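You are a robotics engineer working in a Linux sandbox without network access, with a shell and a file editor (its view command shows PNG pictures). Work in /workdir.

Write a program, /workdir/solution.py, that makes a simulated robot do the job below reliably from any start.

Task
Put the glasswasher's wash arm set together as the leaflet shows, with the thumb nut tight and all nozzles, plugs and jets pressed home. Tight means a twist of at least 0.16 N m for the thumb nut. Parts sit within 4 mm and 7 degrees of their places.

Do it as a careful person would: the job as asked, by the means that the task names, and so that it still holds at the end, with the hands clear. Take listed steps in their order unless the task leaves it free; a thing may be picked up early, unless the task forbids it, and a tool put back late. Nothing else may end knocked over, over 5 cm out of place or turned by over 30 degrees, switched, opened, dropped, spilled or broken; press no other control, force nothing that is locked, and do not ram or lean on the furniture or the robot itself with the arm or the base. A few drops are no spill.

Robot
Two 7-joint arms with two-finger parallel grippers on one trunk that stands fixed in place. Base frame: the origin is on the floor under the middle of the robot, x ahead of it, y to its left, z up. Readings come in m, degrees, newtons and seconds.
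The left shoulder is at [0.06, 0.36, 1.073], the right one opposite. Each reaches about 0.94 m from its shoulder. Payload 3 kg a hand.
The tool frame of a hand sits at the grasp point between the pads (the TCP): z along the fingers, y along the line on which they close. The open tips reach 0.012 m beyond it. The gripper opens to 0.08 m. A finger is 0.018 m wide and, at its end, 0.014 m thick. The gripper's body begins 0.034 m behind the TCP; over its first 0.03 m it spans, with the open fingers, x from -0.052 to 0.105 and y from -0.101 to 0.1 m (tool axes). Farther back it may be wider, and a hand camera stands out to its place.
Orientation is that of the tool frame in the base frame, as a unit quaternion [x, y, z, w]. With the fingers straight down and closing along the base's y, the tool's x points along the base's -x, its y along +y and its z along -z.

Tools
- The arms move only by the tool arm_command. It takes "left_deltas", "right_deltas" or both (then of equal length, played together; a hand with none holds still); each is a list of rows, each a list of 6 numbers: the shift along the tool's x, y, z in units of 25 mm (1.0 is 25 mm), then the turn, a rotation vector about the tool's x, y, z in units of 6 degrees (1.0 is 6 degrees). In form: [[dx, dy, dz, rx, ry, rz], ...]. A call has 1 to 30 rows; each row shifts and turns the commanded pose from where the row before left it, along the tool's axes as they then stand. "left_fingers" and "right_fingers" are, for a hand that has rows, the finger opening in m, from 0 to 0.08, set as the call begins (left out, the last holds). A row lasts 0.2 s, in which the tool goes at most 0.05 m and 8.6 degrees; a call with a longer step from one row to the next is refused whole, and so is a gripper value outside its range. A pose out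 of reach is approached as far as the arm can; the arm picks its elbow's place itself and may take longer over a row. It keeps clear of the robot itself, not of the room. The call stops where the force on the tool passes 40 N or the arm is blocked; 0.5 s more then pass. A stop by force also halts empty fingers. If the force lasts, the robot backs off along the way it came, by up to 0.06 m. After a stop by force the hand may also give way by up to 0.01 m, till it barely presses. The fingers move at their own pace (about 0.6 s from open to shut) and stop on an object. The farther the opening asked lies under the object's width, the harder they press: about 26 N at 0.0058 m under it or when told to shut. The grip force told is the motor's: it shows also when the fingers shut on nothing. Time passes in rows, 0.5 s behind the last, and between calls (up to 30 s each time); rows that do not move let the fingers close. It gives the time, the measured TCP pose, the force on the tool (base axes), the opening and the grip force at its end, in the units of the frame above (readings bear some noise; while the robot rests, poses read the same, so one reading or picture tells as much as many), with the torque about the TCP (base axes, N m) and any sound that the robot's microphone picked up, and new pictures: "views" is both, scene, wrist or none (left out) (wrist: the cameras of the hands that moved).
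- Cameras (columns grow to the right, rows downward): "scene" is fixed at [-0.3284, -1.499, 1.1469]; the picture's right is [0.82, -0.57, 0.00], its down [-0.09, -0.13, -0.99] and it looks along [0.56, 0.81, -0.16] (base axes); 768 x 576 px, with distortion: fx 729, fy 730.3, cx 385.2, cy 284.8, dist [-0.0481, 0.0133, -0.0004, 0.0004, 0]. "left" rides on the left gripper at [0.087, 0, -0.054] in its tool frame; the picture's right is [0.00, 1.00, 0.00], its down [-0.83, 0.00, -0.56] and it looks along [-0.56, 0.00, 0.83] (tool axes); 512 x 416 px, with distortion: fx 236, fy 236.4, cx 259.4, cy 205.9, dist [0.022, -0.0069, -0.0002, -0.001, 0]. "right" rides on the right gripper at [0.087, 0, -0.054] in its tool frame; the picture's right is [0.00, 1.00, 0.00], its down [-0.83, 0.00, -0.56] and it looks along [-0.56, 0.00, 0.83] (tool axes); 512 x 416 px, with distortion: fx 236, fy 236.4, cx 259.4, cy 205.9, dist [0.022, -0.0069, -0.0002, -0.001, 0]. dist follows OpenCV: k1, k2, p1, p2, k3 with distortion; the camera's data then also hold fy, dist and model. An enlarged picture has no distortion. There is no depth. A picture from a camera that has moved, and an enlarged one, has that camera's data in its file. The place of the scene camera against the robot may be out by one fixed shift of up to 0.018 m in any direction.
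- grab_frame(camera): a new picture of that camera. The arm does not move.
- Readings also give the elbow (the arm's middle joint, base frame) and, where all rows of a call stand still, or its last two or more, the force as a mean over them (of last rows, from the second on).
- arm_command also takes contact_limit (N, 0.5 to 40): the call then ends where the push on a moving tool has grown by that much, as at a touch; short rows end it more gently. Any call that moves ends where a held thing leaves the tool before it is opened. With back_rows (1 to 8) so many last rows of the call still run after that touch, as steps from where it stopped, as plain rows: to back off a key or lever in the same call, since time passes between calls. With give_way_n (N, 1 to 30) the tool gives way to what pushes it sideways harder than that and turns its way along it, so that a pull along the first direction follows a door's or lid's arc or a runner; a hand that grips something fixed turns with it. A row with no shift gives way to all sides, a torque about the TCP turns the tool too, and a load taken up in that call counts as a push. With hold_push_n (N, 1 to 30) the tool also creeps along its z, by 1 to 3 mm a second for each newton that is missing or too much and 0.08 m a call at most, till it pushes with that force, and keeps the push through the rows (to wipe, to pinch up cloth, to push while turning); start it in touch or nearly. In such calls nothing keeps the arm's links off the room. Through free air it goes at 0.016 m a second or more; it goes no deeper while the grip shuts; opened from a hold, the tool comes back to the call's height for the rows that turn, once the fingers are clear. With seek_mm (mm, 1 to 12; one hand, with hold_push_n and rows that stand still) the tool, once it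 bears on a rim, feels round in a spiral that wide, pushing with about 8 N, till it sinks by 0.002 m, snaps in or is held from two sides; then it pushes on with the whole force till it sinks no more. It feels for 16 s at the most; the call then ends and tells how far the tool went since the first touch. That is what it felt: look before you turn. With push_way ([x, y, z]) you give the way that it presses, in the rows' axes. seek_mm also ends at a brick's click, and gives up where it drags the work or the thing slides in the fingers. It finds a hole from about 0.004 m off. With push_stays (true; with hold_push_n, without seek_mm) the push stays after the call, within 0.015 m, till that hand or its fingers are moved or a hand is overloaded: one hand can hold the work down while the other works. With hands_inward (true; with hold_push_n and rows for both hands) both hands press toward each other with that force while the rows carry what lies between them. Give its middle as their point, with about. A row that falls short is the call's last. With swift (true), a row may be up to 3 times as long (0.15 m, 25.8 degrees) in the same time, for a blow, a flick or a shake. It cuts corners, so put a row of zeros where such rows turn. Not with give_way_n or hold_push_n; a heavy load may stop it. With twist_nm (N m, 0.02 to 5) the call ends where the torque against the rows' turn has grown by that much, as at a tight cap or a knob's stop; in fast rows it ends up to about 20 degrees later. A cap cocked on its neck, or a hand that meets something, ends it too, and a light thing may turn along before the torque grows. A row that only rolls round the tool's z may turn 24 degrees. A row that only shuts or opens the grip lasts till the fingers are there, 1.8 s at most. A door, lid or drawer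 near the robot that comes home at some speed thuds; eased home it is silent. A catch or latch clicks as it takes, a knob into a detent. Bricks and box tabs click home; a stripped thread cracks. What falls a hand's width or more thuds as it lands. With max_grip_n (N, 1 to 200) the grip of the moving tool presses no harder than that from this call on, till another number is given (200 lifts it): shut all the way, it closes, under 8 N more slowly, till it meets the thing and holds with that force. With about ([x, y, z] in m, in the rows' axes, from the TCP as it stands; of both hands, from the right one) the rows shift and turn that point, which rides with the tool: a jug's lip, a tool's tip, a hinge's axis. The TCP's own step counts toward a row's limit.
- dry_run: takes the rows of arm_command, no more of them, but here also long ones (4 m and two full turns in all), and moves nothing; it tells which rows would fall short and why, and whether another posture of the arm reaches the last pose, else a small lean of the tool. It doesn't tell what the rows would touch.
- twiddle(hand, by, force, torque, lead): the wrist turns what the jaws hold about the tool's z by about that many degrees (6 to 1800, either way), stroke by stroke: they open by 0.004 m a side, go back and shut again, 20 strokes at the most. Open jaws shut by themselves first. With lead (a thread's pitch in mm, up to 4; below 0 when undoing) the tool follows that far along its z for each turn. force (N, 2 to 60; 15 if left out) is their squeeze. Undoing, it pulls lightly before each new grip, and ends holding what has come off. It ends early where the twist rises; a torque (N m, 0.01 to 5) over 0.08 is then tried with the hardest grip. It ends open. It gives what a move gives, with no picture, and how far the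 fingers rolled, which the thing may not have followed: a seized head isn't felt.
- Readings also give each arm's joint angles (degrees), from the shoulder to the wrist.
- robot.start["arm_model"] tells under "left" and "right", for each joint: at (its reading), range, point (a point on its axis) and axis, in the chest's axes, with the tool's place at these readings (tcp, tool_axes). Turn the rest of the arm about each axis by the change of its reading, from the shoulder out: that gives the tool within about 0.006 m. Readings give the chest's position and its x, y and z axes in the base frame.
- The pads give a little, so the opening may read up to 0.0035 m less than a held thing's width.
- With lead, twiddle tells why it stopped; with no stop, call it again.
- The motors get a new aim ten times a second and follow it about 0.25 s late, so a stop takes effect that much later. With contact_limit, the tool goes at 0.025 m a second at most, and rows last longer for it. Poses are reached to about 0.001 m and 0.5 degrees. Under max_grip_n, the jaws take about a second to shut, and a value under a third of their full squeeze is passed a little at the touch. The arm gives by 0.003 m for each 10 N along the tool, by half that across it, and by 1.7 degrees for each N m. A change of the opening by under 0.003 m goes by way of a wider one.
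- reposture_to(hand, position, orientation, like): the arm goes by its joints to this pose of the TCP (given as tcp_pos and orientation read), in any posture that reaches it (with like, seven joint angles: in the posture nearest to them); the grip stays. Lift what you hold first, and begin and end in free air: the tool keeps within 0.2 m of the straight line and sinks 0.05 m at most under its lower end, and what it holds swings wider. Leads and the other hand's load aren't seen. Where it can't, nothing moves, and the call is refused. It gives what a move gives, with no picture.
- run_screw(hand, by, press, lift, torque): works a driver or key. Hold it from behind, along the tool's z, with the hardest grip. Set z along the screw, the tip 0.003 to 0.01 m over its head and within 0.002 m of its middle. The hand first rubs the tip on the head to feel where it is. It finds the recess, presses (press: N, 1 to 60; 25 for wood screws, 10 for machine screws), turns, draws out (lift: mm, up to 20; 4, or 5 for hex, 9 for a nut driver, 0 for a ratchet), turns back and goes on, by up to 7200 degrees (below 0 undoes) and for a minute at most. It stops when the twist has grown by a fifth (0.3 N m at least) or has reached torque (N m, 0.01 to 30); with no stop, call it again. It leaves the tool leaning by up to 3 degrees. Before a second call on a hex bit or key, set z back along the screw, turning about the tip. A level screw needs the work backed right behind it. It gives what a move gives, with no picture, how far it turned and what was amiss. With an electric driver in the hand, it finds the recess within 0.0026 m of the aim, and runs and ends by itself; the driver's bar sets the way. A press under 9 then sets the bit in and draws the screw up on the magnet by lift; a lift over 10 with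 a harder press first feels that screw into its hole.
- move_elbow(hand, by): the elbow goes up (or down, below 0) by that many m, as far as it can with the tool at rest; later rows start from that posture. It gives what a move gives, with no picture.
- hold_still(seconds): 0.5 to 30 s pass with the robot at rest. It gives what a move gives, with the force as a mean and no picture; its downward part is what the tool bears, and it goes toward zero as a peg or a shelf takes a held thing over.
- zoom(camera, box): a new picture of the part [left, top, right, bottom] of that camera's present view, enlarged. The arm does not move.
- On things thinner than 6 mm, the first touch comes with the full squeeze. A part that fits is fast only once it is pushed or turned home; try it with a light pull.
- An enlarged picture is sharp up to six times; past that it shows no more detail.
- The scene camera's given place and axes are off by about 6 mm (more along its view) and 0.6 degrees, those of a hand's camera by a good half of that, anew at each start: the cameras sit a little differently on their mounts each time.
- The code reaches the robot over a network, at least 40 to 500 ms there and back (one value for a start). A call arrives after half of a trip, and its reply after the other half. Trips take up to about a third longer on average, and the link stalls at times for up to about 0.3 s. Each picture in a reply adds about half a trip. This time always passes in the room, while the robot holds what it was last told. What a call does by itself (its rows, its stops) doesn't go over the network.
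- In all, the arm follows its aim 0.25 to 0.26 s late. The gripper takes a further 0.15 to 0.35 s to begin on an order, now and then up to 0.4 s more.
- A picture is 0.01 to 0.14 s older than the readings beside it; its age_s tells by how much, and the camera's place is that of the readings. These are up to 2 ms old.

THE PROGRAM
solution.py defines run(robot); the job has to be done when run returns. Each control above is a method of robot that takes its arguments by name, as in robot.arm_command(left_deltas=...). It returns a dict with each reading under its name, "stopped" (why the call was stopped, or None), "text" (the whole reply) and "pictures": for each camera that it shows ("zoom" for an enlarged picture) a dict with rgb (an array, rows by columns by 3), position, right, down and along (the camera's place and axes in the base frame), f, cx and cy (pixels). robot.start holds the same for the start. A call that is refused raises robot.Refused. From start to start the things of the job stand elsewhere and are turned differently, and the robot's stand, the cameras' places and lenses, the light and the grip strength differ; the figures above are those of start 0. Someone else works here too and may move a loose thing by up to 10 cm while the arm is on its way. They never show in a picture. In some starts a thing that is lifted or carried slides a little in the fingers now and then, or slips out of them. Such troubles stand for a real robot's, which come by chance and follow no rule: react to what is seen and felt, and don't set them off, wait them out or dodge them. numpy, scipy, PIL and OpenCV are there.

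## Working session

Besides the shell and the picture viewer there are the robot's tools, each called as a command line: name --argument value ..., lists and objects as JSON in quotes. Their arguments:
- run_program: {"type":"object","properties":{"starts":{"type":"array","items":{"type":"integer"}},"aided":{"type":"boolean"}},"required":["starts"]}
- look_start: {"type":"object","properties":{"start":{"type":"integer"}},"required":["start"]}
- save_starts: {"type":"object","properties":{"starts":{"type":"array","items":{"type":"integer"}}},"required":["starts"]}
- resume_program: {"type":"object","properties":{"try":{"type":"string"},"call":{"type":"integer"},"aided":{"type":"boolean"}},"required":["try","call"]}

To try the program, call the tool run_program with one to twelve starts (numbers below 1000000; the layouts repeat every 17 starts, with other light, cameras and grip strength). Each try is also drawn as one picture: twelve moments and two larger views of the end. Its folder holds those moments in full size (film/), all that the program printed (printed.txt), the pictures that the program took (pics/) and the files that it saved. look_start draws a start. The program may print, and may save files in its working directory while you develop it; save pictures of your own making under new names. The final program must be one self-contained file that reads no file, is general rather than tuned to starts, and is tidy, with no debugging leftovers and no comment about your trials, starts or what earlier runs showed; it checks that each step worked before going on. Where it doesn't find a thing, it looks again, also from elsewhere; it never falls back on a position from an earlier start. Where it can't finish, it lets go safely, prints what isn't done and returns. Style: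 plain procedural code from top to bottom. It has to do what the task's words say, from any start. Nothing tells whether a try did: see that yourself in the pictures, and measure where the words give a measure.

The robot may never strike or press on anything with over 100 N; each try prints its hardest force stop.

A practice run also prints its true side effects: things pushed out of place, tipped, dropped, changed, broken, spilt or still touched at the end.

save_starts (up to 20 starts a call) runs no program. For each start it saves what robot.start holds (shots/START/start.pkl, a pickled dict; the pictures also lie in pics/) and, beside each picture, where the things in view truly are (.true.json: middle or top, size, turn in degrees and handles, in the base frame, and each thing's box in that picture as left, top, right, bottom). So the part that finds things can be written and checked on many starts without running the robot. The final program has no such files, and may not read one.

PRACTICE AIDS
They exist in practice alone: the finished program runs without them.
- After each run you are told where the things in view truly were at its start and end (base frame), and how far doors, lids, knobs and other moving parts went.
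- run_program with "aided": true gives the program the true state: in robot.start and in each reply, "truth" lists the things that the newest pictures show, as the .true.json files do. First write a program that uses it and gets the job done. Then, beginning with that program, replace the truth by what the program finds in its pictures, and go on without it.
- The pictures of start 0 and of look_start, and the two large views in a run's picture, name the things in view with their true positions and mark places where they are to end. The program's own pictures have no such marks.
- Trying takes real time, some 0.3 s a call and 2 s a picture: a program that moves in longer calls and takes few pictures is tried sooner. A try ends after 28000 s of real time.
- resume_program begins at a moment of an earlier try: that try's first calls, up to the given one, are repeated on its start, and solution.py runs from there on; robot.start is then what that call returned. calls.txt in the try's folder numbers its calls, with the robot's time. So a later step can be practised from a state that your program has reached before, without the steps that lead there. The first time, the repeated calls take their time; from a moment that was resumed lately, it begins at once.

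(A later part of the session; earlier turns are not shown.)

```bash
cd /workdir && cat src/60_find.py src/65_survey.py
```

```text
# ---------------------------------------------------------------- telling things by their colour and outline

HUES = {"nozzle": (195, 250), "plug": (-20, 18), "jet": (26, 116), "tray": (116, 170)}
GRID = 2 * MM
# A part on its side lies level or, if it is short enough, also dips onto its foot by so many degrees.
DIPS = {"plug": (0, 25), "nut": (0, 20)}


def hsv(view):
    if "hsv" not in view:
        view["hsv"] = cv2.cvtColor(smooth(view) * rig["white"][view["hand"]] / 255, cv2.COLOR_RGB2HSV)
    return np.moveaxis(view["hsv"], -1, 0)


def coloured(view, kind):
    """Which pixels have the colour of this kind of thing."""
    hue, saturation, value = hsv(view)
    if kind in HUES:
        low, high = HUES[kind]
        return (np.abs(wrap(hue - (low + high) / 2)) < (high - low) / 2) & (saturation > 0.28) & (value > 0.06)
    if kind in ("nut", "strainer"):
        span = int(0.09 * view["f"] / (view["camera"][2, 3] - bench["table"]))
        return (saturation < 0.25) & (value < 0.75 * cv2.blur(value, (span, span)))
    return saturation < 0.2


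def cover(view, bodies):
    """The pixels that these convex bodies, each given by its points, cover in a view."""
    mask = np.zeros(view["rgb"].shape[:2], np.uint8)
    for body in bodies:
        corners = cv2.convexHull(np.round(project(view, body) * 16).astype(np.int32))
        cv2.fillConvexPoly(mask, corners, 1, shift=4)
    return mask > 0


def bodies_of(shape, place):
    rings = [circle(*ring, 2 * MM) for ring in shape["profile"]]
    bodies = [corners_of(box[None]) for box in shape["boxes"]] + [np.vstack(pair) for pair in zip(rings, rings[1:])]
    return [apply(place, body) for body in bodies]


def grown(mask, pixels):
    return cv2.dilate(mask.astype(np.uint8), np.ones((2 * pixels + 1, 2 * pixels + 1))) > 0


def middle_pixel(mask):
    return np.argwhere(mask).mean(axis=0)[::-1]


def hidden(view, things):
    """The pixels that show the fingers, their load, the leaflet or one of these things, but for the hub's foot."""
    bodies = [bench["leaflet"]]
    for shape, place in view["in front"]:
        bodies += bodies_of(shape, place)
    for thing in things:
        bodies += bodies_of(SHAPES[thing["kind"]], thing["place"])[3 * (thing["kind"] == "hub"):]
    return grown(cover(view, bodies), 4) | (view["rgb"].max(axis=-1) == 0)


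def rested(kind, middle, rotation):
    """The pose of a thing, turned like this, that rests on the floor under this middle."""
    position = middle - rotation @ bounds(kind).mean(axis=0)
    position[2] = floor_at(middle) - (skin(kind) @ rotation[2]).min()
    return pose(position, rotation)


def attitude(place):
    return "upright" if place[2, 2] > 0.75 else "upside down" if place[2, 2] < -0.75 else "lying"


def on_table(points, margin=0.0):
    local = apply(inverse(bench["station"]), points)
    return (local[..., 0] > margin - 0.22) & (local[..., 0] < 0.42 - margin) & (np.abs(local[..., 1]) < 0.62 - margin)


def patches(view, kind, known):
    """The patches of a view that have the colour and about the size of this kind of small part."""
    mask = cv2.medianBlur(np.uint8(coloured(view, kind) & ~hidden(view, known)), 3)
    count, labels, stats, middles = cv2.connectedComponentsWithStats(cv2.morphologyEx(mask, cv2.MORPH_CLOSE, np.ones((3, 3))))
    low, high = bounds(kind)
    found = []
    for label in range(1, count):
        point = at_height(view, middles[label], bench["table"] + 0.014)
        scale = view["f"] / apply(inverse(view["camera"]), point)[2]
        if on_table(point) and 0.3 < stats[label, 4] / ((high - low)[0] * scale) ** 2 < 5:
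            corner = np.maximum(middles[label] - 0.03 * scale, 0).astype(int)
            window = tuple(slice(start, start + int(0.06 * scale)) for start in corner[::-1])
            own = binary_fill_holes(labels[window] == label)
            if own.any():
                found.append({"point": point, "mask": own, "rgb": own, "f": view["f"], "camera": view["camera"],
                              "middle": view["middle"] - corner})
    return found


def lay_onto(kind, rotation, patch):
    """Where a part that rests turned like this must be to make the patch, and how well the outlines then agree."""
    place = rested(kind, patch["point"], rotation)
    for _ in range(2):
        drawn = cover(patch, bodies_of(SHAPES[kind], place))
        if not drawn.any():
            return place, 0.0
        here, there = at_height(patch, [middle_pixel(drawn), middle_pixel(patch["mask"])], patch["point"][2])
        place = rested(kind, apply(place, bounds(kind).mean(axis=0)) + there - here, rotation)
    drawn = cover(patch, bodies_of(SHAPES[kind], place))
    return place, (drawn & patch["mask"]).sum() / (drawn | patch["mask"]).sum()


def resting_poses(kind, seen):
    """The ways a small part may rest, with how well each explains these patches of it. The best comes first."""
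    rotations = [np.eye(3), turn([1, 0, 0], 180)]
    rotations += [turn(UP, yaw) @ turn([0, 1, 0], 90 - dip) for yaw in range(0, 360, 12) for dip in DIPS.get(kind, [0])]
    poses = []
    for rotation in rotations:
        places, agreements = zip(*[lay_onto(kind, rotation, patch) for patch in seen])
        poses.append((np.mean(agreements) + 0.04 * (rotation[2, 2] > 0.9), places[0]))
    return sorted(poses, key=first, reverse=True)


def find_small(kind, views, known):
    """Nozzles, plugs, jets or the nut, as a list of (how sure, pose)."""
    found = [patch for view in views for patch in patches(view, kind, known)]
    found.sort(key=lambda patch: np.linalg.norm(patch["point"] - patch["camera"][:3, 3]))
    results = []
    while found:
        same = [np.linalg.norm(patch["point"] - found[0]["point"]) < 0.015 for patch in found]
        results.append(resting_poses(kind, list(itertools.compress(found, same))[:3])[0])
        found = list(itertools.compress(found, np.logical_not(same)))
    return results


def edges_from_above(views, height, known):
    """A grid over the bench at this height, with the views' edges on it and the share of green."""
    xs, ys = np.meshgrid(np.arange(-0.24, 0.44, GRID), np.arange(-0.7, 0.7, GRID))
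    grid = np.dstack([xs, ys, np.full(xs.shape, height)]) + bench["station"][:3, 3]
    total, weights = 0, 1e-4
    for view in views:
        pixels = project(view, grid)
        free = sample(np.float32(~hidden(view, known)), pixels) > 0.99
        weight = free * np.exp(-((grid - view["camera"][:3, 3])[..., :2] ** 2).sum(axis=-1, keepdims=True) / 0.22 ** 2)
        layers = [edge_field(sample(smooth(view), pixels)), sample(np.float32(coloured(view, "tray")), pixels)]
        total, weights = total + weight * np.dstack(layers), weights + weight
    return grid, cv2.GaussianBlur(np.float32(total / weights), (0, 0), 1.2)


def likely_spots(kind, roll, views, known, count):
    """Where the edges of a part's upper face best match the edges seen from above, as a list of poses."""
    points, ways = (vectors @ turn([1, 0, 0], roll).T for vectors in outline(SHAPES[kind], 5 * UP, 1 * MM))
    points -= [0, points[:, 1].mean(), min(points[:, 2].min(), 0)]
    top = {"hub": 12 * MM, "wash arm": 16 * MM, "nut": 25.8 * MM}.get(kind, points[:, 2].max())
    grid, layers = edges_from_above(views, top + (6 if kind in ARMS else 2) * MM, known)
    on_top = (np.abs(points[:, 2] - top) < 1.5 * MM) & (np.abs(ways[:, 2]) < 0.1)
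    points, ways = points[on_top], ways[on_top]
    reach = int(np.linalg.norm(points[:, :2], axis=1).max() / GRID) + 2
    layers = cv2.copyMakeBorder(layers, reach, reach, reach, reach, cv2.BORDER_CONSTANT)
    best, yaws = np.full(grid.shape[:2], -1.0), np.zeros(grid.shape[:2])
    for yaw in range(0, 180, 2) if kind in ARMS else [0]:
        kernel = np.zeros((2 * reach + 1, 2 * reach + 1, 3), np.float32)
        wx, wy, _ = (ways @ turn(UP, yaw).T).T
        for share, values in ((1, [wy * wy - wx * wx, -2 * wx * wy, 0 * wx]), (0.75, [0 * wx, 0 * wx, 0 * wx - 0.15])):
            columns, rows, _ = np.round(points * share @ turn(UP, yaw).T / GRID).astype(int).T + reach
            np.add.at(kernel, (rows, columns), np.transpose(values) / len(points))
        score = cv2.matchTemplate(layers, kernel, cv2.TM_CCORR)
        yaws[score > best] = yaw
        best = np.maximum(best, score)
    best[~on_table(grid, 0.014)] = -1
    spots = []
    for _ in range(count):
        at = np.unravel_index(best.argmax(), best.shape)
        spots.append(rested(kind, grid[at], turn(UP, yaws[at]) @ turn([1, 0, 0], roll)))
        best[np.linalg.norm(grid - grid[at], axis=-1) < 0.02 + reach * GRID / 3] = -1
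    return spots


def nearest(views, point, count=2):
    return sorted(views, key=lambda view: np.linalg.norm(view["camera"][:3, 3] - point))[:count]


def colour_match(kind, place, view):
    """How well (0 to 1) a part's outline, put at this place, is filled with its colour. Of a peg, its head counts."""
    drawn = cover(view, bodies_of(SHAPES[kind], place)[3 * (kind in PEGS):])
    enough = 0.8 if kind in (*ARMS, "hub") else 0.45
    return min(coloured(view, kind)[drawn].mean() / enough, 1) if drawn.any() else 0.0


def rolled(kind, place, degrees):
    middle = pose([0, 0, section_of(kind)[1] / 2])
    return place @ middle @ pose(rotation=turn([1, 0, 0], degrees)) @ inverse(middle)


def edge_support(shape, place, views):
    """The share of a shape's edges, put at this place, that the views show."""
    return refine(shape, place, views, np.full(6, 1e-6), np.eye(3), (), place)[1]


def fit_arm(kind, spot, rolls, views):
    """How sure it is that an arm lies near this spot, rolled by about one of these angles, and its pose."""
    axes = turn(UP, bearing(spot[:3, 0]))
    best = (None, -1)
    for roll in rolls:
        start = rolled(kind, shifted(spot, 4 * MM * UP), roll)
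        best = max(best, fit(SHAPES[kind], start, views, (8, 6, 8), (18, 3, 2), axes), key=second)
        if best[1] > 0.87:
            break
    lines = SHAPES[kind]["lines"]
    ends = dict(SHAPES[kind], rims=[], lines=lines[np.abs(lines[:, :, 0].mean(axis=1)) > 0.1])
    return best[1] * min(edge_support(ends, best[0], views) / 0.5, 1), best[0]


def find_large(kind, views, known):
    """The hub, the arms, the strainer, the rings or the nut, as a list of (how sure, pose)."""
    results = []
    for roll in (0, 90) if kind == "rinse arm" else (0,):
        for spot in likely_spots(kind, roll, views, known, 2 * COUNTS[kind] + 1):
            near = nearest(views, spot[:3, 3])
            if kind in ARMS:
                sure, place = fit_arm(kind, spot, (0,) if roll else (0, 35, -35), near)
            else:
                spot[2, 3] = bench["table"] if kind == "hub" else spot[2, 3]
                sure, place = max((fit(SHAPES[kind], spot, [view], (5, 5, 0), 0)[::-1] for view in near), key=first)
            results.append((sure * colour_match(kind, place, near[0]), place))
            if sum(sure > 0.78 for sure, _ in results) == COUNTS[kind]:
                return results
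    return results


# ---------------------------------------------------------------- looking round the bench

def tray_in(view):
    """The pose of the green tray on this hand's side, going by its outline and its known size, or None."""
    green = cv2.morphologyEx(np.uint8(coloured(view, "tray")), cv2.MORPH_OPEN, np.ones((3, 3)))
    span = int(view["f"] / 22)
    count, labels, stats, middles = cv2.connectedComponentsWithStats(
        cv2.morphologyEx(green, cv2.MORPH_CLOSE, np.ones((span, span))))
    eye, guess = view["camera"][:3, 3], shoulder(view["hand"])[2] - 0.32
    ours = [label for label in range(1, count) if stats[label, 4] > (0.2 * view["f"]) ** 2
            and at_height(view, middles[label], guess)[1] * SIDE[view["hand"]] > 0.05]
    if not ours:
        return None
    points = at_height(view, np.argwhere(labels == max(ours, key=lambda label: stats[label, 4]))[:, ::-1], guess)
    middle, size, angle = cv2.minAreaRect(np.float32(points[:, :2] / MM))
    scale = 2 * TRAY_HALF.sum() / (sum(size) * MM)
    return pose(eye + (np.array([*middle, guess / MM]) * MM - eye) * scale - TRAY_RIM * UP, turn(UP, wrap(angle, 90)))


def look_down_on(hand, point):
    """Takes the hand's camera high above this point of the table."""
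    rotation = hand_rotation(0, -10)
    eye = point + [-0.09, 0, 0.48]
    go(hand, pose(eye - rotation @ rig["mount"][hand][:3, 3], rotation))


def views_from_above(shift):
    """Each hand looks down on its tray, and then on the middle of the bench."""
    views = []
    for hand in sorted(HANDS, key=lambda hand: SIDE[hand] * tcp(hand)[1, 3]):
        look_down_on(hand, bench["trays"][hand][:3, 3] + shift)
    for hand in HANDS:
        views.append(look_over(hand))
        look_down_on(hand, bench["station"][:3, 3] + shift + [-0.02, 0.05 * SIDE[hand], 0])
        views.append(look_over(hand))
        look_down_on(hand, bench["trays"][hand][:3, 3] + shift)
    return views


def others_near(thing):
    """The shapes and places of the things that may hide part of this one."""
    near = [other for other in standing(but=thing) if distance(other["place"], thing["place"]) < 0.16]
    return [(SHAPES[other["kind"]], other["place"]) for other in near]


def note_spin(arm, place):
    """Notes the turn of the two arms, which the saddle keeps together."""
    wash = mounted("wash arm")[0]
    put_at(wash, wash["place"] @ pose(rotation=turn(UP, wrap(bearing(place[:3, 0]) - bearing(arm["place"][:3, 0])))))


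def follow_arm(arm, view, spin=12):
    """Finds a mounted arm, which may have turned by so many degrees. Notes the turn and returns its pose."""
    place, support = fit(SHAPES[arm["kind"]], arm["place"], [view], (4, 1, 0.5), (1, 2, spin),
                         arm["place"][:3, :3], others_near(arm))
    if support < 0.42:
        raise Trouble(f"the {arm['kind']} is not where it was")
    note_spin(arm, place)
    return place


def empty_holes(kind):
    """The seats for this kind of peg that are still to be filled, as (arm, pose). Inner ones come first."""
    holes = []
    for arm, x, side in itertools.product(mounted(HOLES[kind][0]), HOLES[kind][1], (-1, 1)):
        seat = arm["place"] @ pose([side * x * MM, 0, section_of(arm["kind"])[1] - stem_of(kind)])
        if all(distance(seat, peg["place"]) > 0.01 for peg in mounted(kind)):
            holes.append((arm, seat))
    return holes


def shows(view, thing):
    """Whether a loose thing's middle lies in a view, and not behind the hub or what is on it."""
    screens = [other for other in standing() if other.get("on") or other["kind"] == "hub"]
    return sample(np.float32(~hidden(view, screens)), project(view, middle_of(thing))[None, None]).item() > 0.5


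def still_there(thing, views):
    """Whether a loose thing may be taken to be where it was. Pegs in plain sight are rather looked for anew."""
    kind = thing["kind"]
    views = [view for view in nearest(views, middle_of(thing), 3) if shows(view, thing)]
    for view in views if kind not in PEGS else ():
        place, support = fit(SHAPES[kind], thing["place"], [view], (3, 3, 1), 1, blockers=others_near(thing))
        if support * colour_match(kind, place, view) > 0.6:
            return True
    return not views


def recheck_hub(hub, views):
    """Notes where the hub is now, how its arms are turned and which pegs have come to stand in their holes."""
    sure, place = max(find_large("hub", views, []), key=first)
    if sure > 0.4 and distance(place, hub["place"]) > 5 * MM:
        put_at(hub, place)
    hub["measured"] = False
    near = nearest(views, hub["place"][:3, 3])
    for wash in mounted("wash arm"):
        starts = [wash["place"] @ pose(rotation=turn(UP, spin)) for spin in (0, 45, -45, 90)]
        fits = [fit(SHAPES["wash arm"], start, near, (2, 2, 1), (0, 0, 24), blockers=others_near(wash)) for start in starts]
        note_spin(wash, max(fits, key=second)[0])
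    for kind in PEGS:
        for arm, seat in empty_holes(kind):
            if any(colour_match(kind, seat, view) == 1 for view in near):
                bench["things"].append({"kind": kind, "place": seat, "on": arm})


def recognise(views):
    """Brings up to date what is known of the hub and of all loose parts."""
    for hub in things_of("hub"):
        recheck_hub(hub, views)
    for thing in standing():
        if thing["kind"] != "hub" and not thing.get("on") and not still_there(thing, views):
            forget(thing)
    for kind, count in COUNTS.items():
        for find in (find_small,) if kind in PEGS else (find_large, find_small) if kind == "nut" else (find_large,):
            missing = count - len(things_of(kind))
            found = sorted(find(kind, views, standing()), key=first, reverse=True) if missing > 0 else []
            bench["things"] += [{"kind": kind, "place": place} for sure, place in found[:missing]
                                if sure > (0.6 if kind in ARMS else 0.5)]


def missing_parts():
    return [kind for kind, count in COUNTS.items() if len(things_of(kind)) < count]


def survey():
    """Looks the bench over, from up to three sets of places until every part is accounted for."""
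    for _ in range(3):
        bench["surveys"] += 1
        views = views_from_above(0.05 * level(137 * bench["surveys"]) * (bench["surveys"] > 1))
        if not bench["things"]:
            trays = {view["hand"]: (view, tray_in(view)) for view in views[::2]}
            furnish({hand: bench["trays"][hand] if tray is None else fit(TRAY, tray, [view], (6, 6, 8), (0, 0, 1))[0]
                     for hand, (view, tray) in trays.items()})
        recognise(views)
        if not missing_parts():
            return


def free_spots(near):
    """Spots on the table and the trays, as (cost, point). Roomy ones near this point and far from the edge come first."""
    xs, ys = np.meshgrid(np.arange(-0.15, 0.3, 0.025), np.arange(-0.55, 0.56, 0.025))
    spots = apply(bench["station"], np.column_stack([xs.ravel(), ys.ravel(), np.zeros(xs.size)]))
    spots[:, 2] = floor_at(spots)
    rooms = KDTree(obstacles()[:, :2]).query(spots[:, :2])[0]
    costs = 4 * np.clip(1 - rooms / 0.07, 0, 1) ** 2 + 2 * np.linalg.norm(spots - near, axis=1)
    costs += 1.5 * (~on_table(spots, 0.13) & (spots[:, 2] == bench["table"]))
    for hub in things_of("hub"):
        costs += 30 * np.clip(0.21 - np.linalg.norm(spots - hub["place"][:3, 3], axis=1), 0, 1)
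    return sorted(zip(costs[rooms > 0.03], spots[rooms > 0.03]), key=first)


def feel_height(hand, tool, leeway):
    """Lowers the fingertips until they touch, and lifts them again. Returns how far above this pose that was."""
    move(hand, shifted(tool, -leeway * UP), pace=1 * MM, contact_limit=3)
    if force(hand)[2] < 1.5:
        move(hand, shifted(tool, -leeway * UP), pace=1 * MM, contact_limit=3)
    height = (tcp(hand) - tool)[2, 3]
    lift_hand(hand, 0.05)
    if height < 1.5 * MM - leeway:
        raise Trouble("the fingertips felt nothing where they should have")
    return height


def feel_table():
    """Takes the table's height from a light touch of the fingertips."""
    hand, points = "left", obstacles()
    spots = free_spots(bench["trays"][hand][:3, 3] * [0.8, 1, 1])[:12]
    tools = [pose(spot + 12 * MM * UP, hand_rotation(yaw)) for _, spot in spots for yaw in (0, -45)]
    tool = min(tools, key=lambda tool: effort(hand, tool, 0.01, points))
    travel(hand, shifted(tool, 14 * MM * UP), 0.01)
    error = feel_height(hand, tool, 10 * MM) * UP
    furnish({side: shifted(tray, error) for side, tray in bench["trays"].items()})
    for thing in bench["things"]:
        thing["place"] = shifted(thing["place"], error)


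def measure_hub():
    """Finds the hub's axis closely, from two opposite sides, so that the camera's errors cancel."""
    if not things_of("hub"):
        raise Trouble("the hub is not to be seen")
    hub = things_of("hub")[0]
    middle = hub["place"][:3, 3]
    hand = min(HANDS, key=lambda hand: np.linalg.norm(shoulder(hand) - middle) + bool(load_of(hand)))
    views = []
    for side in (-1, 1):
        yaw = bearing(middle - shoulder(hand)) - 20 * SIDE[hand] + 85 * side
        travel(hand, pose(middle + 0.17 * UP, hand_rotation(yaw)))
        views.append(look(hand, apply(hub["place"], [*circle(0.075, 0.012), SPINDLE_TOP * UP]), 6 * MM))
    start = pose([*middle[:2], bench["table"]])
    place, support = fit(SHAPES["hub"], start, views, (6, 6, 0), 0, blockers=others_near(hub))
    if support < 0.38:
        raise Trouble("the hub is not where it was")
    put_at(hub, place)
    hub["measured"] = True


def get_ready():
    """Calibrates the hand cameras and finds the two trays."""
    trays = {}
    for hand in HANDS:
        for ahead, across in ((0.36, 0.27), (0.42, 0.36), (0.3, 0.2)):
            outlook = pose([ahead, across * SIDE[hand], shoulder(hand)[2] + 0.09], hand_rotation())
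            move(hand, shifted(tcp(hand), max(outlook[2, 3] - tcp(hand)[2, 3], 0) * UP), outlook, rest=2, fingers=0.08)
            trays[hand] = tray_in(look_wide(hand)) if calibrate(hand) else None
            if trays[hand] is not None:
                break
        else:
            raise Trouble(f"the {hand} camera does not see its fingers and its tray")
    furnish(trays)
```

```bash
cd /workdir && cat src/70_plan.py; cat dev/devlog.py
```

```text
# ---------------------------------------------------------------- choosing how to take and to fit a part

# How high (mm) the fingertips stay above the underside of a part that stands upright.
TIPS = {"strainer": 12, "ring": 1.8, "wash arm": 4, "rinse arm": 3, "nut": 15, "nozzle": 13, "plug": 13, "jet": 12}
# The parts that may be let go above their seat, with a cost for each metre that they then have to fall.
DROP_COSTS = {"strainer": 250, "ring": 30}
YAWS = range(0, 360, 15)
FLIP = pose(rotation=turn([1, 0, 0], 180))
NUT_START_TURN = 225
SPARE_OPENING = 9 * MM
HOVER = 0.055
TIPPING_ROLL = 29


def roll_of(place):
    """How far an arm is rolled about its length."""
    return np.degrees(np.arctan2(place[2, 1], place[2, 2]))


def on_its_side(thing):
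    return thing["kind"] in ARMS and abs(roll_of(thing["place"])) > 55


def span(thing, tool):
    """How wide a thing is between the fingers of a hand at this pose."""
    return np.ptp(apply(inverse(tool) @ thing["place"], skin(thing["kind"]))[:, 1])


def pinch(over, rotation, tips):
    """The tool pose with the middle of the pads over this point and the fingertips' lowest corner at this height."""
    middle = tips + 9 * MM * (abs(rotation[2, 0]) + abs(rotation[2, 2]))
    return pose(np.array([over[0], over[1], middle]) - 3 * MM * rotation[:, 2], rotation)


def flat_arm_grasps(arm):
    """Ways to grip an arm beside its bore, so that the bore is in sight of the camera."""
    ways = []
    for yaw, pitch, aside, rise in itertools.product((0, 180), (0, -12, 10), (0.03, 0.042), (0, 3 * MM)):
        tool = arm["place"] @ pinch(aside * level(yaw), hand_rotation(yaw, pitch), TIPS[arm["kind"]] * MM + rise)
        ways.append((abs(pitch) / 15 + 30 * (aside - 0.03) + 100 * rise, [tool]))
    return ways


def rolled_arm_grasps(arm):
    """Ways to grip an arm that leans on something or lies on its side. The hand may lean along with it."""
    axis, roll = arm["place"][:3, 0], roll_of(arm["place"])
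    leans, depths = ((0,), (-3,)) if on_its_side(arm) else ((15, 8, 0), (4, 2, -0.5, -3))
    ways = []
    for lean, depth, aside, yaw in itertools.product(leans, depths, (0, -0.03, 0.03, -0.06, 0.06), (0, 180)):
        frame = pose(middle_of(arm) + aside * axis, turn(axis, lean * np.sign(roll)))
        tool = frame @ pinch(0 * UP, hand_rotation(bearing(axis) + yaw), -depth * MM)
        raised = off_floor(tool, span(arm, tool) + SPARE_OPENING)
        ways.append((10 * abs(aside) + (depths[0] - depth + distance(raised, tool) / MM) ** 2 / 8, [raised]))
    return ways


def upright_grasps(thing, pitches):
    """Ways to grip a part that stands. A lifted gaze costs more, as the camera then sees the part edge-on."""
    tips = TIPS[thing["kind"]] * MM
    return [((pitch / 22) ** 2 + max(pitch, 0) / 8 + 400 * rise,
             [thing["place"] @ pinch(0 * UP, hand_rotation(yaw, pitch), tips + rise) for yaw in YAWS])
            for rise in (0, 3 * MM) for pitch in pitches]


def upside_down_grasps(thing):
    """Ways to grip a part that stands on its head. Leaning ones allow it to be laid on its side."""
    crown = thing["place"] @ pose(bounds(thing["kind"])[1, 2] * UP) @ FLIP
    return [(100 * tips + 6 * (pitch == 0), [crown @ pinch(0 * UP, hand_rotation(yaw, pitch), tips) for yaw in YAWS])
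            for pitch in (-45, 28, 0) for tips in (2 * MM, 5 * MM)]


def leaning_grasps(peg):
    """Ways to grip a lying peg's head with the hand leaning so far that the peg can be turned upright."""
    head = apply(peg["place"], UP * (stem_of(peg["kind"]) + 11 * MM))
    return [(cost, [pinch(head, hand_rotation(bearing(peg["place"][:3, 2]) + yaw, pitch), floor_at(head) + 1.2 * MM)])
            for cost, yaw, pitch in ((0, 0, -45), (0.5, 180, 27))]


def lying_grasps(thing):
    """Ways to get a lying part out of a tight spot: across it, askew or end to end, and off its middle or higher up."""
    kind, axis, middle = thing["kind"], thing["place"][:3, 2], middle_of(thing)
    floor, highest = floor_at(middle), width_of(kind) / 2 - 1.5 * MM
    shifts = ((0, 0), (0, -3.5), (0, 3.5), (-4, 0), (4, 0))
    ways = []
    for skew, pitch, shift, tips in itertools.product((0, 90, -25, 25), (0, -20, 15), shifts, (1.2 * MM, highest)):
        cost = np.hypot(*shift) / 4 + (skew != 0) + 12 * (tips / width_of(kind)) ** 3
        for yaw in bearing(axis) + skew + np.array([0, 180]):
            over = middle + 4 * MM * axis * (skew != 90) + turn(UP, yaw)[:, :2] @ shift * MM
            ways.append((cost, [pinch(over, hand_rotation(yaw, pitch), floor + tips)]))
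    return sorted(ways, key=first)


def grasps(thing, direct):
    """Ways to grip a thing, as (cost, tool poses that hold it alike). From a direct one it can be fitted at once."""
    kind, rest = thing["kind"], attitude(thing["place"])
    if kind in ARMS and abs(roll_of(thing["place"])) < 20:
        return flat_arm_grasps(thing)
    if kind in ARMS:
        return [] if direct else rolled_arm_grasps(thing)
    if rest == "lying":
        return (leaning_grasps(thing) if kind in PEGS else []) + ([] if direct else lying_grasps(thing))
    if rest == "upside down" and kind in (*PEGS, "nut"):
        return [] if direct else upside_down_grasps(thing)
    return upright_grasps(thing, [0] if direct and kind == "nut" else [0, 12, -12, 24, -24, -36, -47])


def open_seats(kind, any_hole):
    """Where the next part of this kind may go, as (cost, what it goes on, pose). Inner holes are filled first."""
    if kind in PEGS:
        holes = [(distance(seat, arm["place"]), arm, seat) for arm, seat in empty_holes(kind)]
        return [(0, arm, seat) for radius, arm, seat in holes if any_hole or radius < holes[0][0] + 0.01]
    hub = things_of("hub")[0]
    height = [z for name, z in STACK if name == kind][len(mounted(kind))]
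    seat = shifted(hub["place"], height * MM * UP)
    if kind == "wash arm":
        return [(spread_cost(seat, yaw), hub, pose(seat[:3, 3], turn(UP, yaw))) for yaw in range(0, 180, 15)]
    if kind == "rinse arm":
        wash = mounted("wash arm")[0]
        return [(0, wash, pose(seat[:3, 3], wash["place"][:3, :3] @ turn(UP, 90)))]
    return [(0, hub, seat)]


def spread_cost(seat, yaw):
    """A cost for having the wash arm at this bearing: its ends should be alike in reach and not hang over loose parts."""
    place = pose(seat[:3, 3], turn(UP, yaw))
    reach = abs(level(yaw) @ unit((seat[:3, 3] - shoulder("right")) * [1, 1, 0]))
    covered = 0
    for thing in bench["things"]:
        if thing["kind"] in (*PEGS, "ring", "nut") and not thing.get("on"):
            x, y = np.abs(apply(inverse(place), thing["place"][:3, 3])[:2])
            covered += min(np.hypot(max(x - 0.146, 0), y), np.hypot(x, max(y - 0.122, 0))) < 0.055
    return 4 * reach ** 2 + 0.4 * covered + crowding(gap(bounds("wash arm")[None], place, bench["leaflet"]), 0.02)


def release_lift(thing, seat):
    """How far above its seat a part must be let go, lest the spindle meet the palm."""
    spindle = skin("spindle") + [*seat[:2, 3], bench["table"]]
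    tool, lift = seat @ inverse(thing["in hand"]), 0.0
    while thing["kind"] in DROP_COSTS and gap(HAND_BODY, shifted(tool, lift * UP), spindle) < 3.5 * MM:
        lift += 2 * MM
    return lift


def out_of_sight(hand, tool, point, points):
    """Whether any of the points stand between the camera of a hand at this pose and one point."""
    toward = camera_at(hand, tool)[:3, 3] - point
    sight = np.array([[(-1.5 * MM, -1.5 * MM, 0.012), (1.5 * MM, 1.5 * MM, np.linalg.norm(toward))]])
    return gap(sight, pose(point, turn_between(UP, toward)), points[points[:, 2] > point[2]]) < 1 * MM


def view_cost(hand, tool, seat, arm, points):
    """A cost for the view of a hole: it is best along the arm, and nothing should stand in the way."""
    blocked = out_of_sight(hand, shifted(tool, 0.012 * UP), seat[:3, 3] + 0.011 * UP, points)
    return 1.5 * (tool[:3, 1] @ arm["place"][:3, 0]) ** 2 + 3 * blocked


def grip_effort(hand, tool, thing, points, bound=np.inf):
    """The effort of gripping a thing. Nothing else may come between the pads, and it should be in sight from above."""
    width = span(thing, tool) + SPARE_OPENING
    cost = effort(hand, tool, width, points, bound)
    if cost >= bound or gap(np.array([[(-9.5 * MM, -width / 2, 0), (9.5 * MM, width / 2, 0.012)]]), tool, points) < 0:
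        return np.inf
    return cost + 5 * out_of_sight(hand, shifted(tool, HOVER * UP), top_of(thing), points)


def fit_to_mount(thing):
    """Whether a part is held square enough to be brought to its seat."""
    kind, axes = thing["kind"], thing["in hand"][:3, :3]
    if thing.get("askew") or (kind in ARMS and abs(axes[1, 2]) > np.sin(np.radians(5))):
        return False
    return angle_between(axes[:, 2], -UP) < (4 if kind == "nut" else 68 if kind in PEGS else 50)


def best_seat(hand, thing, points, bound=np.inf):
    """The easiest seat for a part held like this, as (cost, what it goes on, the part's pose there)."""
    kind, grip = thing["kind"], inverse(thing["in hand"])
    sideways = angle_between(thing["in hand"][:3, 2], -UP) > 40
    options = []
    for cost, base, seat in open_seats(kind, sideways) if fit_to_mount(thing) else ():
        lift = 0.013 if kind == "nut" else 3.5 * MM if sideways and kind in PEGS else release_lift(thing, seat)
        if kind in DROP_COSTS:
            cost += DROP_COSTS[kind] * lift
            points = points[np.linalg.norm(points[:, :2] - seat[:2, 3], axis=1) > 8 * MM]
        for spin in (0, 180) if kind in ARMS else YAWS:
            place = seat @ pose(rotation=turn(UP, spin))
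            tool = shifted(place @ grip, lift * UP)
            turned = strain(hand, tool @ pose(rotation=turn(UP, NUT_START_TURN))) / 4 if kind == "nut" else 0
            if kind != "nut" or 85 < twist(hand, tool) < 135:
                options.append((cost + turned + strain(hand, tool), cost + turned, base, place, tool))
    best = (np.inf, None, None)
    for least, cost, base, place, tool in sorted(options, key=first):
        if least >= min(best[0], bound):
            break
        cost += effort(hand, tool, width_of(kind) + 6 * MM, points, min(best[0], bound) - cost)
        if kind in PEGS and cost < best[0]:
            cost += view_cost(hand, tool, place, base, points)
        best = min(best, (cost, base, place), key=first)
    return best


def easiest_grip(hand, tools, thing, points, bound):
    """The tool pose that grips a thing with the least effort, as (effort, pose)."""
    best = (np.inf, None)
    for least, tool in sorted(((strain(hand, tool), tool) for tool in tools), key=first):
        if least < min(best[0], bound):
            best = min(best, (grip_effort(hand, tool, thing, points, min(best[0], bound)), tool), key=first)
    return best


def best_grasp(thing, direct):
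    """The easiest grip of a loose thing, as (cost, hand, tool pose). A direct one also reckons with fitting it."""
    points = obstacles(but=thing)
    best = (np.inf, None, None)
    for (cost, tools), hand in itertools.product(grasps(thing, direct), HANDS):
        if cost < best[0]:
            more, tool = easiest_grip(hand, tools, thing, points, best[0] - cost)
            cost += more
            if direct and cost < best[0]:
                held = {**thing, "in hand": inverse(tool) @ thing["place"]}
                cost += best_seat(hand, held, points, best[0] - cost)[0]
            best = min(best, (cost, hand, tool), key=first)
    return best


def best_spin(planner):
    """The planner's best result, and by how many degrees the mounted arms should be turned first to get it."""
    best, chosen = planner(), 0
    best_cost = best[0]
    for wash in mounted("wash arm"):
        home = wash["place"]
        for spin in (25, -25, 50, -50, 80, -80):
            bother = 3 + abs(spin) / 80
            put_at(wash, home @ pose(rotation=turn(UP, spin)))
            if best_cost > bother + 2 and gap(bounds("wash arm")[None], wash["place"], bench["leaflet"]) > 8 * MM:
                plan = planner()
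                if plan[0] + bother < best_cost:
                    best, best_cost, chosen = plan, plan[0] + bother, spin
        put_at(wash, home)
    return best, chosen


def lies_on_table(kind, place):
    return on_table(apply(place, corners_of(bounds(kind)[None])), 0.025).all()


def laying_lean(thing):
    """The hand's pitch and roll for putting its load down, and what will point up (tool frame) once that rests.

    An arm that is held on its side is set down so far rolled that it can be eased over onto its back.
    """
    axes = thing["in hand"][:3, :3]
    if thing["kind"] in ARMS:
        roll = -TIPPING_ROLL * np.sign(axes[1, 2]) * (abs(axes[1, 2]) > 0.82)
        return -wrap(np.degrees(np.arctan2(axes[2, 0], axes[0, 0])), 180), roll, axes[:, 2]
    upright = np.degrees(np.arctan2(-axes[0, 2], -axes[2, 2])) if abs(axes[1, 2]) < 0.7 else 0
    pitch = upright if -52 < upright < 34 or thing["kind"] in DROP_COSTS else upright - 90 * np.sign(upright)
    pitch = np.clip(pitch, -47, 30)
    upward = hand_rotation(0, pitch)[2]
    along = upward @ axes[:, 2]
    return pitch, 0, np.sign(along) * axes[:, 2] if abs(along) > 0.7 else upward - along * axes[:, 2]


def retake_cost(thing, points, bound):
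    """A cost for taking up again a part that rests like this."""
    return min((cost + easiest_grip(hand, tools, thing, points, bound)[0]
                for cost, tools in grasps(thing, True) for hand in HANDS), default=0)


def best_resting_place(hand, thing):
    """Where to put a part down so that it can be taken up again to be fitted, as (tool pose, the part's pose)."""
    kind, points, width = thing["kind"], obstacles(), opening(hand) + SPARE_OPENING
    pitch, roll, upward = laying_lean(thing)
    best = (np.inf, None, None)
    for spot_cost, spot in free_spots(tcp(hand)[:3, 3])[:150]:
        if spot_cost + 1.5 > best[0]:
            break
        for yaw in range(0, 360, 30):
            rotation = hand_rotation(yaw, pitch, roll)
            held = rotation @ thing["in hand"][:3, :3]
            tool = off_floor(rested(kind, spot, held) @ inverse(thing["in hand"]), width)
            cost = spot_cost + effort(hand, tool, width, points, best[0] - spot_cost, thing)
            middle = spot + 0.012 * np.sign(roll) * unit(rotation[:, 1] * [1, 1, 0])
            place = rested(kind, middle, turn_between(rotation @ upward, UP) @ held)
            cost += crowding(gap(bounds(kind)[None], place, points), 0.015)
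            if cost < best[0] and lies_on_table(kind, place):
                cost += retake_cost({"kind": kind, "place": place}, points, best[0] - cost)
                best = min(best, (cost, tool, place), key=first)
    if best[1] is None:
        raise Trouble(f"there is no room to put the {kind} down")
    return best[1:]


# ---- dev logging
import pickle as _pk, time as _tm, sys as _sy, traceback as _tb
_LOG=open('log.txt','w'); _REC=open('rec.pkl','wb'); _N=[0]; _V=[0]; _DEPTH=[0]; _TRUTH=[None]
def _fmt(x):
    if isinstance(x,dict) and 'kind' in x: return f"<{x['kind']} {np.round(x['place'][:3,3]*1000,1).tolist()}>"
    if isinstance(x,np.ndarray) and x.shape==(4,4): return f"P{np.round(x[:3,3]*1000,1).tolist()}z{np.round(x[:3,2],3).tolist()}y{bearing(x[:3,0]):.1f}"
    if isinstance(x,np.ndarray): return str(np.round(x,4).tolist()) if x.size<10 else f'arr{x.shape}'
    if isinstance(x,(float,np.floating)): return str(round(float(x),4))
    if isinstance(x,dict): return f"v{x.get('id','?')}"
    if isinstance(x,(list,tuple)): return '('+', '.join(map(_fmt,x[:6]))+')'
    return str(x)
def dbg(*a): print(' '*_DEPTH[0]+' '.join(map(_fmt,a)),file=_LOG,flush=True)
def _rec(**k): _pk.dump(dict(k,n=_N[0]),_REC); _REC.flush()
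_call=call; _CAP=1400; _OVER=[]; _WALL={}; _T0=_tm.time()
class _Stop(Exception): pass
def call(control,**a):
    if _N[0]>_CAP and not _OVER: _OVER.append(1); raise _Stop()
    w0=_tm.time()
    try: r=_call(control,**a)
    except Exception as e:
        dbg('REFUSED',control,e); raise
    _N[0]+=1; _WALL[control]=_WALL.get(control,np.zeros(2))+[1,_tm.time()-w0]
    if r.get('truth'): _TRUTH[0]=r['truth']
    if control in('zoom','grab_frame'): return r
    extra=[l for l in r['text'].split('\n') if not l.startswith(('left_','right_','chest','time_s','left joints','right joints'))]
    hs=[h for h in HANDS if h+'_deltas' in a or a.get('hand')==h] or HANDS
    o=' '.join(f"{k.replace('left_','').replace('right_','').replace('deltas','n')}={len(v) if k.endswith('deltas') else _fmt(v)}" for k,v in a.items())
    s=f"#{_N[0]} t={r.get('time_s')} {control.replace('arm_command','')} {o} "
    if control!='dry_run':
      for h in hs: s+=f"| {h[0]} p{np.round(np.array(r[h+'_tcp_pos'])*1000,1).tolist()} F{r[h+'_ft_force']} T{r[h+'_torque']} w{r[h+'_grip_width']*1000:.1f} g{r[h+'_finger_force']} q{[round(x) for x in r[h+'_joint angles']]}"
    dbg(s, r.get('stopped') or '', *extra)
    return r
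def _keep_view(v):
    if 'id' not in v:
        _V[0]+=1; v['id']=_V[0]
        meta={k:x for k,x in v.items() if k not in('rgb','smooth','edges','hsv','in front')}
        meta['opening']=opening(v['hand']); meta['load']=[(next(k for k in SHAPES if SHAPES[k] is b),q) for b,q in v['in front'][1:]]
        _rec(what='view',view=meta,truth=_TRUTH[0],jpg=cv2.imencode('.jpg',np.clip(v['rgb'],0,255).astype('u1'),[1,96,cv2.IMWRITE_JPEG_SAMPLING_FACTOR,cv2.IMWRITE_JPEG_SAMPLING_FACTOR_444])[1])
    return v
def _wrap_view(f):
    def g(*a,**k): return _keep_view(f(*a,**k))
    return g
look=_wrap_view(look); look_over=_wrap_view(look_over); look_wide=_wrap_view(look_wide)
_fit=fit
def fit(shape,place,views,shift,tilt,axes=np.eye(3),blockers=()):
    p,s=_fit(shape,place,views,shift,tilt,axes,blockers)
    kind=next((k for k in SHAPES if SHAPES[k] is shape),'other'); who=_sy._getframe(1).f_code.co_name
    if who.startswith('<'): who=_sy._getframe(2).f_code.co_name
    ids=[v.get('id') for v in views]
    _rec(what='fit',kind=kind,who=who,start=place,place=p,support=s,ids=ids,shift=shift,tilt=tilt,axes=axes,blockers=[(next((k for k in SHAPES if SHAPES[k] is b),None),q) for b,q in blockers])
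    if not _QUIET[0]:
        t=''
        if _TRUTH[0] and kind!='other':
            m=middle_of(dict(kind=kind,place=p)); c=[x for x in _TRUTH[0] if _NAMES.get(x['name'])==kind and 'centre' in x]
            if c:
                e=min((m-x['centre'] for x in c),key=np.linalg.norm)*1000
                t=f"err{np.round(e,1).tolist()}" if np.linalg.norm(e)<30 else 'err?'
        dbg(f"fit {who} {kind} v{ids} s={s:.2f} d{np.round((p-place)[:3,3]*1000,1).tolist()} r{np.round(rotation_vector(p[:3,:3]@place[:3,:3].T),1).tolist()} {t}")
    return p,s
_NAMES={'spindle hub':'hub','intake strainer':'strainer','bearing ring':'ring','wash arm':'wash arm','rinse arm':'rinse arm','thumb nut':'nut','wash nozzle':'nozzle','flushing plug':'plug','rinse jet':'jet'}
_QUIET=[0]; _TR=[]; _SAME=4
def _state(tag): _rec(what='state',tag=tag,bench={k:v for k,v in bench.items() if k not in('fixed','leaflet')},rig={k:v for k,v in rig.items() if k not in('robot','reading','lens')},reading={k:v for k,v in rig['reading'].items() if k!='pictures'})
def _trace(name,quiet=False,state=False):
    f=globals()[name]
    def g(*a,**k):
        if state: _state(name)
        if not quiet: dbg('>',name,*a)
        _DEPTH[0]+=1; _QUIET[0]+=quiet; t=_tm.process_time()
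        try: r=f(*a,**k)
        except Trouble as e:
            if not hasattr(e,'seen'):
                e.seen=1; dbg('!! TROUBLE',name,e); _TR.append((str(e),sum(bool(t.get('home')) for t in bench['things'])))
                if _SAME and _TR.count(_TR[-1])>=_SAME and not _OVER: _OVER.append(1); raise _Stop()
            raise
        finally: _DEPTH[0]-=1; _QUIET[0]-=quiet
        if r is not None or quiet: dbg('<',name,r if name not in('views_from_above',) else '',f'{_tm.process_time()-t:.1f}s')
        if name=='recognise':
            for th in bench['things']: dbg('  ',th,th['place'][:3,2],'on' if th.get('on') else '')
        return r
    globals()[name]=g
for _n in 'calibrate survey feel_table feel_height measure_hub examine inspect_side take put_down withdraw spin_arms slide_on start_nut tighten_nut insert press_home peg_over_hole press_in peg_height height_over_seat add_part ease_over work_past unwind drag dip_in went_in'.split():
    if _n in globals(): _trace(_n,state=_n in('put_down','insert','take','press_home','examine','slide_on','height_over_seat','peg_height','measure_hub','start_nut','topple','spin_arms'))
for _n in 'recognise best_spin best_resting_place'.split(): _trace(_n,quiet=True,state=True)
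_run=run
def run(robot):
    try: _run(robot)
    except _Stop: print('dev cap reached')
    except BaseException:
        dbg(_tb.format_exc()); raise
    finally:
        _state('end'); dbg('calls',_N[0],'views',_V[0],'cpu',_tm.process_time(),'wall',_tm.time()-_T0,'rss',__import__('resource').getrusage(0).ru_maxrss//1000,str({k:np.round(v).tolist() for k,v in _WALL.items()}))
```

```bash
cd /workdir && grep -n "examine\|> take\|> insert\|TROUBLE" runs/017_start39/log.txt | tail -40 | cut -c1-200; cat dev/rec.py
```

```text
1284:  < examine True 1.6s
1292: > insert right <rinse arm [484.0, -103.5, 798.3]> P[527.7, -141.7, 803.3]z[-0.0, 0.0, 1.0]y-11.1
1325: > take right <jet [552.4, 47.7, 740.3]> P[552.4, 48.3, 765.9]z[-0.0, -0.208, -0.978]y-90.0
1327:  > examine <jet [552.4, 47.7, 740.3]> (v182)
1328:   fit examine_turned jet v[182] s=0.73 d[0.0, 0.0, 0.0] r[-0.0, 0.0, -0.0] err?
1329:   fit examine_turned jet v[182] s=0.57 d[0.1, -1.4, -0.0] r[0.0, 0.0, 0.0] err?
1330:   fit examine_turned jet v[182] s=0.32 d[-0.2, 1.8, 0.0] r[-0.0, -0.0, 0.2] err?
1331:   fit examine_turned jet v[182] s=0.43 d[-0.0, -1.6, -0.0] r[-0.0, -0.0, -0.8] err?
1332:   fit examine_turned jet v[182] s=0.33 d[-0.0, 1.3, 0.0] r[-0.0, 0.0, 1.7] err?
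1333:   fit examine_turned jet v[182] s=0.76 d[-0.2, -0.5, 0.6] r[-0.6, 0.6, -0.0] err?
1334:  < examine True 0.8s
1342: > insert right <rinse arm [484.0, -103.5, 798.3]> P[402.1, -33.2, 803.3]z[-0.0, 0.0, 1.0]y34.4
1419: > take right <jet [698.1, -179.1, 740.3]> P[698.1, -179.1, 764.3]z[0.0, 0.0, -1.0]y180.0
1421:  > examine <jet [698.1, -179.1, 740.3]> (v194)
1422:   fit examine_turned jet v[194] s=0.52 d[-0.5, 0.1, -0.0] r[-0.0, 0.0, 0.0] err[-3.3, 0.2, 0.8]
1423:   fit examine_turned jet v[194] s=0.77 d[0.5, 0.1, 0.0] r[0.0, -0.0, 0.0] err[0.4, 0.2, 0.8]
1424:   fit examine_turned jet v[194] s=0.47 d[0.4, 0.4, 0.0] r[0.0, -0.0, 1.6] err[5.2, 0.3, -4.7]
1425:   fit examine_turned jet v[194] s=0.36 d[0.3, -0.7, 0.0] r[-0.0, 0.0, -3.4] err[4.9, 0.6, -4.7]
1426:   fit examine_turned jet v[194] s=0.43 d[-0.0, 0.2, -0.0] r[0.0, 0.0, 0.3] err[1.7, 0.5, -4.7]
1427:   fit examine_turned jet v[194] s=0.75 d[-0.5, -0.0, 0.5] r[0.2, -0.8, 0.0] err[0.1, 0.3, 1.3]
1428:  < examine False 0.6s
1431: > take right <jet [700.3, -179.8, 763.3]> P[699.1, -179.1, 760.1]z[0.407, -0.235, -0.883]y150.0
1433:  > examine <jet [700.3, -179.8, 763.3]> (v195)
1434:   fit examine_turned jet v[195] s=0.41 d[-0.1, 1.0, 0.0] r[-0.0, 0.0, -0.0] err[-10.0, 6.2, 0.8]
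1435:   fit examine_turned jet v[195] s=0.55 d[1.2, -0.3, -0.0] r[-0.0, -0.0, -0.0] err[-4.8, 2.8, 0.8]
1436:   fit examine_turned jet v[195] s=0.45 d[0.1, -0.5, 0.0] r[0.0, 0.0, 3.0] err[-1.1, 0.7, -4.7]
1437:   fit examine_turned jet v[195] s=0.44 d[2.2, -0.5, 0.0] r[0.0, 0.0, 2.5] err[3.2, -2.3, -4.7]
1438:   fit examine_turned jet v[195] s=0.48 d[1.8, -0.9, 0.0] r[0.0, 0.0, -1.8] err[3.5, -1.5, -4.7]
1439:   fit examine_turned jet v[195] s=0.50 d[0.2, -0.1, 0.4] r[0.1, 0.2, -0.0] err[3.7, -1.6, -4.2]
1440:  < examine False 0.9s
1442: > take right <jet [713.9, -186.5, 746.4]> P[694.7, -177.2, 756.3]z[0.409, -0.198, -0.891]y154.2
1444:  > examine <jet [713.9, -186.5, 746.4]> (v196)
1445:   fit examine_turned jet v[196] s=0.43 d[-1.1, 1.6, -0.0] r[0.0, -0.0, -0.0] err[-12.5, 6.7, 0.8]
1446:   fit examine_turned jet v[196] s=0.57 d[2.7, -0.9, 0.0] r[0.0, -0.0, -0.0] err[-4.6, 2.3, 0.8]
1447:   fit examine_turned jet v[196] s=0.46 d[-0.5, 0.1, -0.0] r[0.0, 0.0, -1.5] err[0.7, -0.2, -4.7]
1448:   fit examine_turned jet v[196] s=0.44 d[1.4, 0.2, 0.0] r[-0.0, -0.0, -2.6] err[-1.2, 0.7, -4.7]
1449:   fit examine_turned jet v[196] s=0.49 d[0.4, -0.5, 0.0] r[-0.0, 0.0, 6.1] err[0.4, -2.5, -4.7]
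1450:   fit examine_turned jet v[196] s=0.36 d[1.8, 1.0, 1.2] r[0.5, 0.7, 0.0] err[2.2, -1.5, -3.3]
1451:  < examine True 1.1s
1459: > insert right <rinse arm [484.0, -103.5, 798.3]> P[566.8, -173.0, 803.3]z[-0.0, 0.0, 1.0]y125.0
from off import *
class Rec:
    def __init__(s,run,start):
        s.views={}; s.fits=[]; s.states=[]; s.truth={}
        with open(f'/workdir/runs/{run}_start{start}/rec.pkl','rb') as f:
            while True:
                try: r=pickle.load(f)
                except Exception: break
                if r['what']=='view': s.views[r['view']['id']]=r
                elif r['what']=='fit': s.fits.append(r)
                else: s.states.append(r)
    def view(s,i):
        r=s.views[i]; v=dict(r['view'],rgb=cv2.imdecode(r['jpg'],1))
        v['in front']=[(fingers_shape(v['opening']),v['tool'])]+[(SHAPES[k],p) for k,p in v.get('load',[])]; return v
    def state(s,n,tag=None):
        st=[x for x in s.states if x['n']<=n and tag in(None,x['tag'])][-1]
        st=pickle.loads(pickle.dumps(st)); bench.clear(); bench.update(st['bench']); rig.update(st['rig']); rig['reading']=st['reading']; rig.setdefault('failed',{h:[] for h in HANDS}); furnish(bench['trays']); return st
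    def fits_of(s,i): return [f for f in s.fits if f['ids'] and f['ids'][-1]==i or (len(f['ids'])>1 and i in f['ids'])]
    def pic(s,i,scale=1,last=True,plain=False):
        v=s.view(i); F=[f for f in s.fits_of(i) if f['kind']!='other']
        if last: F=list({f['kind']:f for f in F}.values())
        return draw(v,[] if plain else [(SHAPES[f['kind']],f['place']) for f in F],scale=scale*512/v['rgb'].shape[1],text=f"v{i} #{s.views[i]['n']} "+' '.join(f"{f['kind']} {f['support']:.2f}" for f in F))
if __name__=='__main__':
    # rec.py RUN START ids cols scale [plain]
    R=Rec(sys.argv[1],sys.argv[2]); ids=[]
    for p in sys.argv[3].split(','):
        a,*b=map(int,p.split('-')); ids+=range(a,(b or [a])[0]+1)
    show([R.pic(i,float(sys.argv[5]) if len(sys.argv)>5 else 1,plain=len(sys.argv)>6) for i in ids],int(sys.argv[4]) if len(sys.argv)>4 else 3)
```

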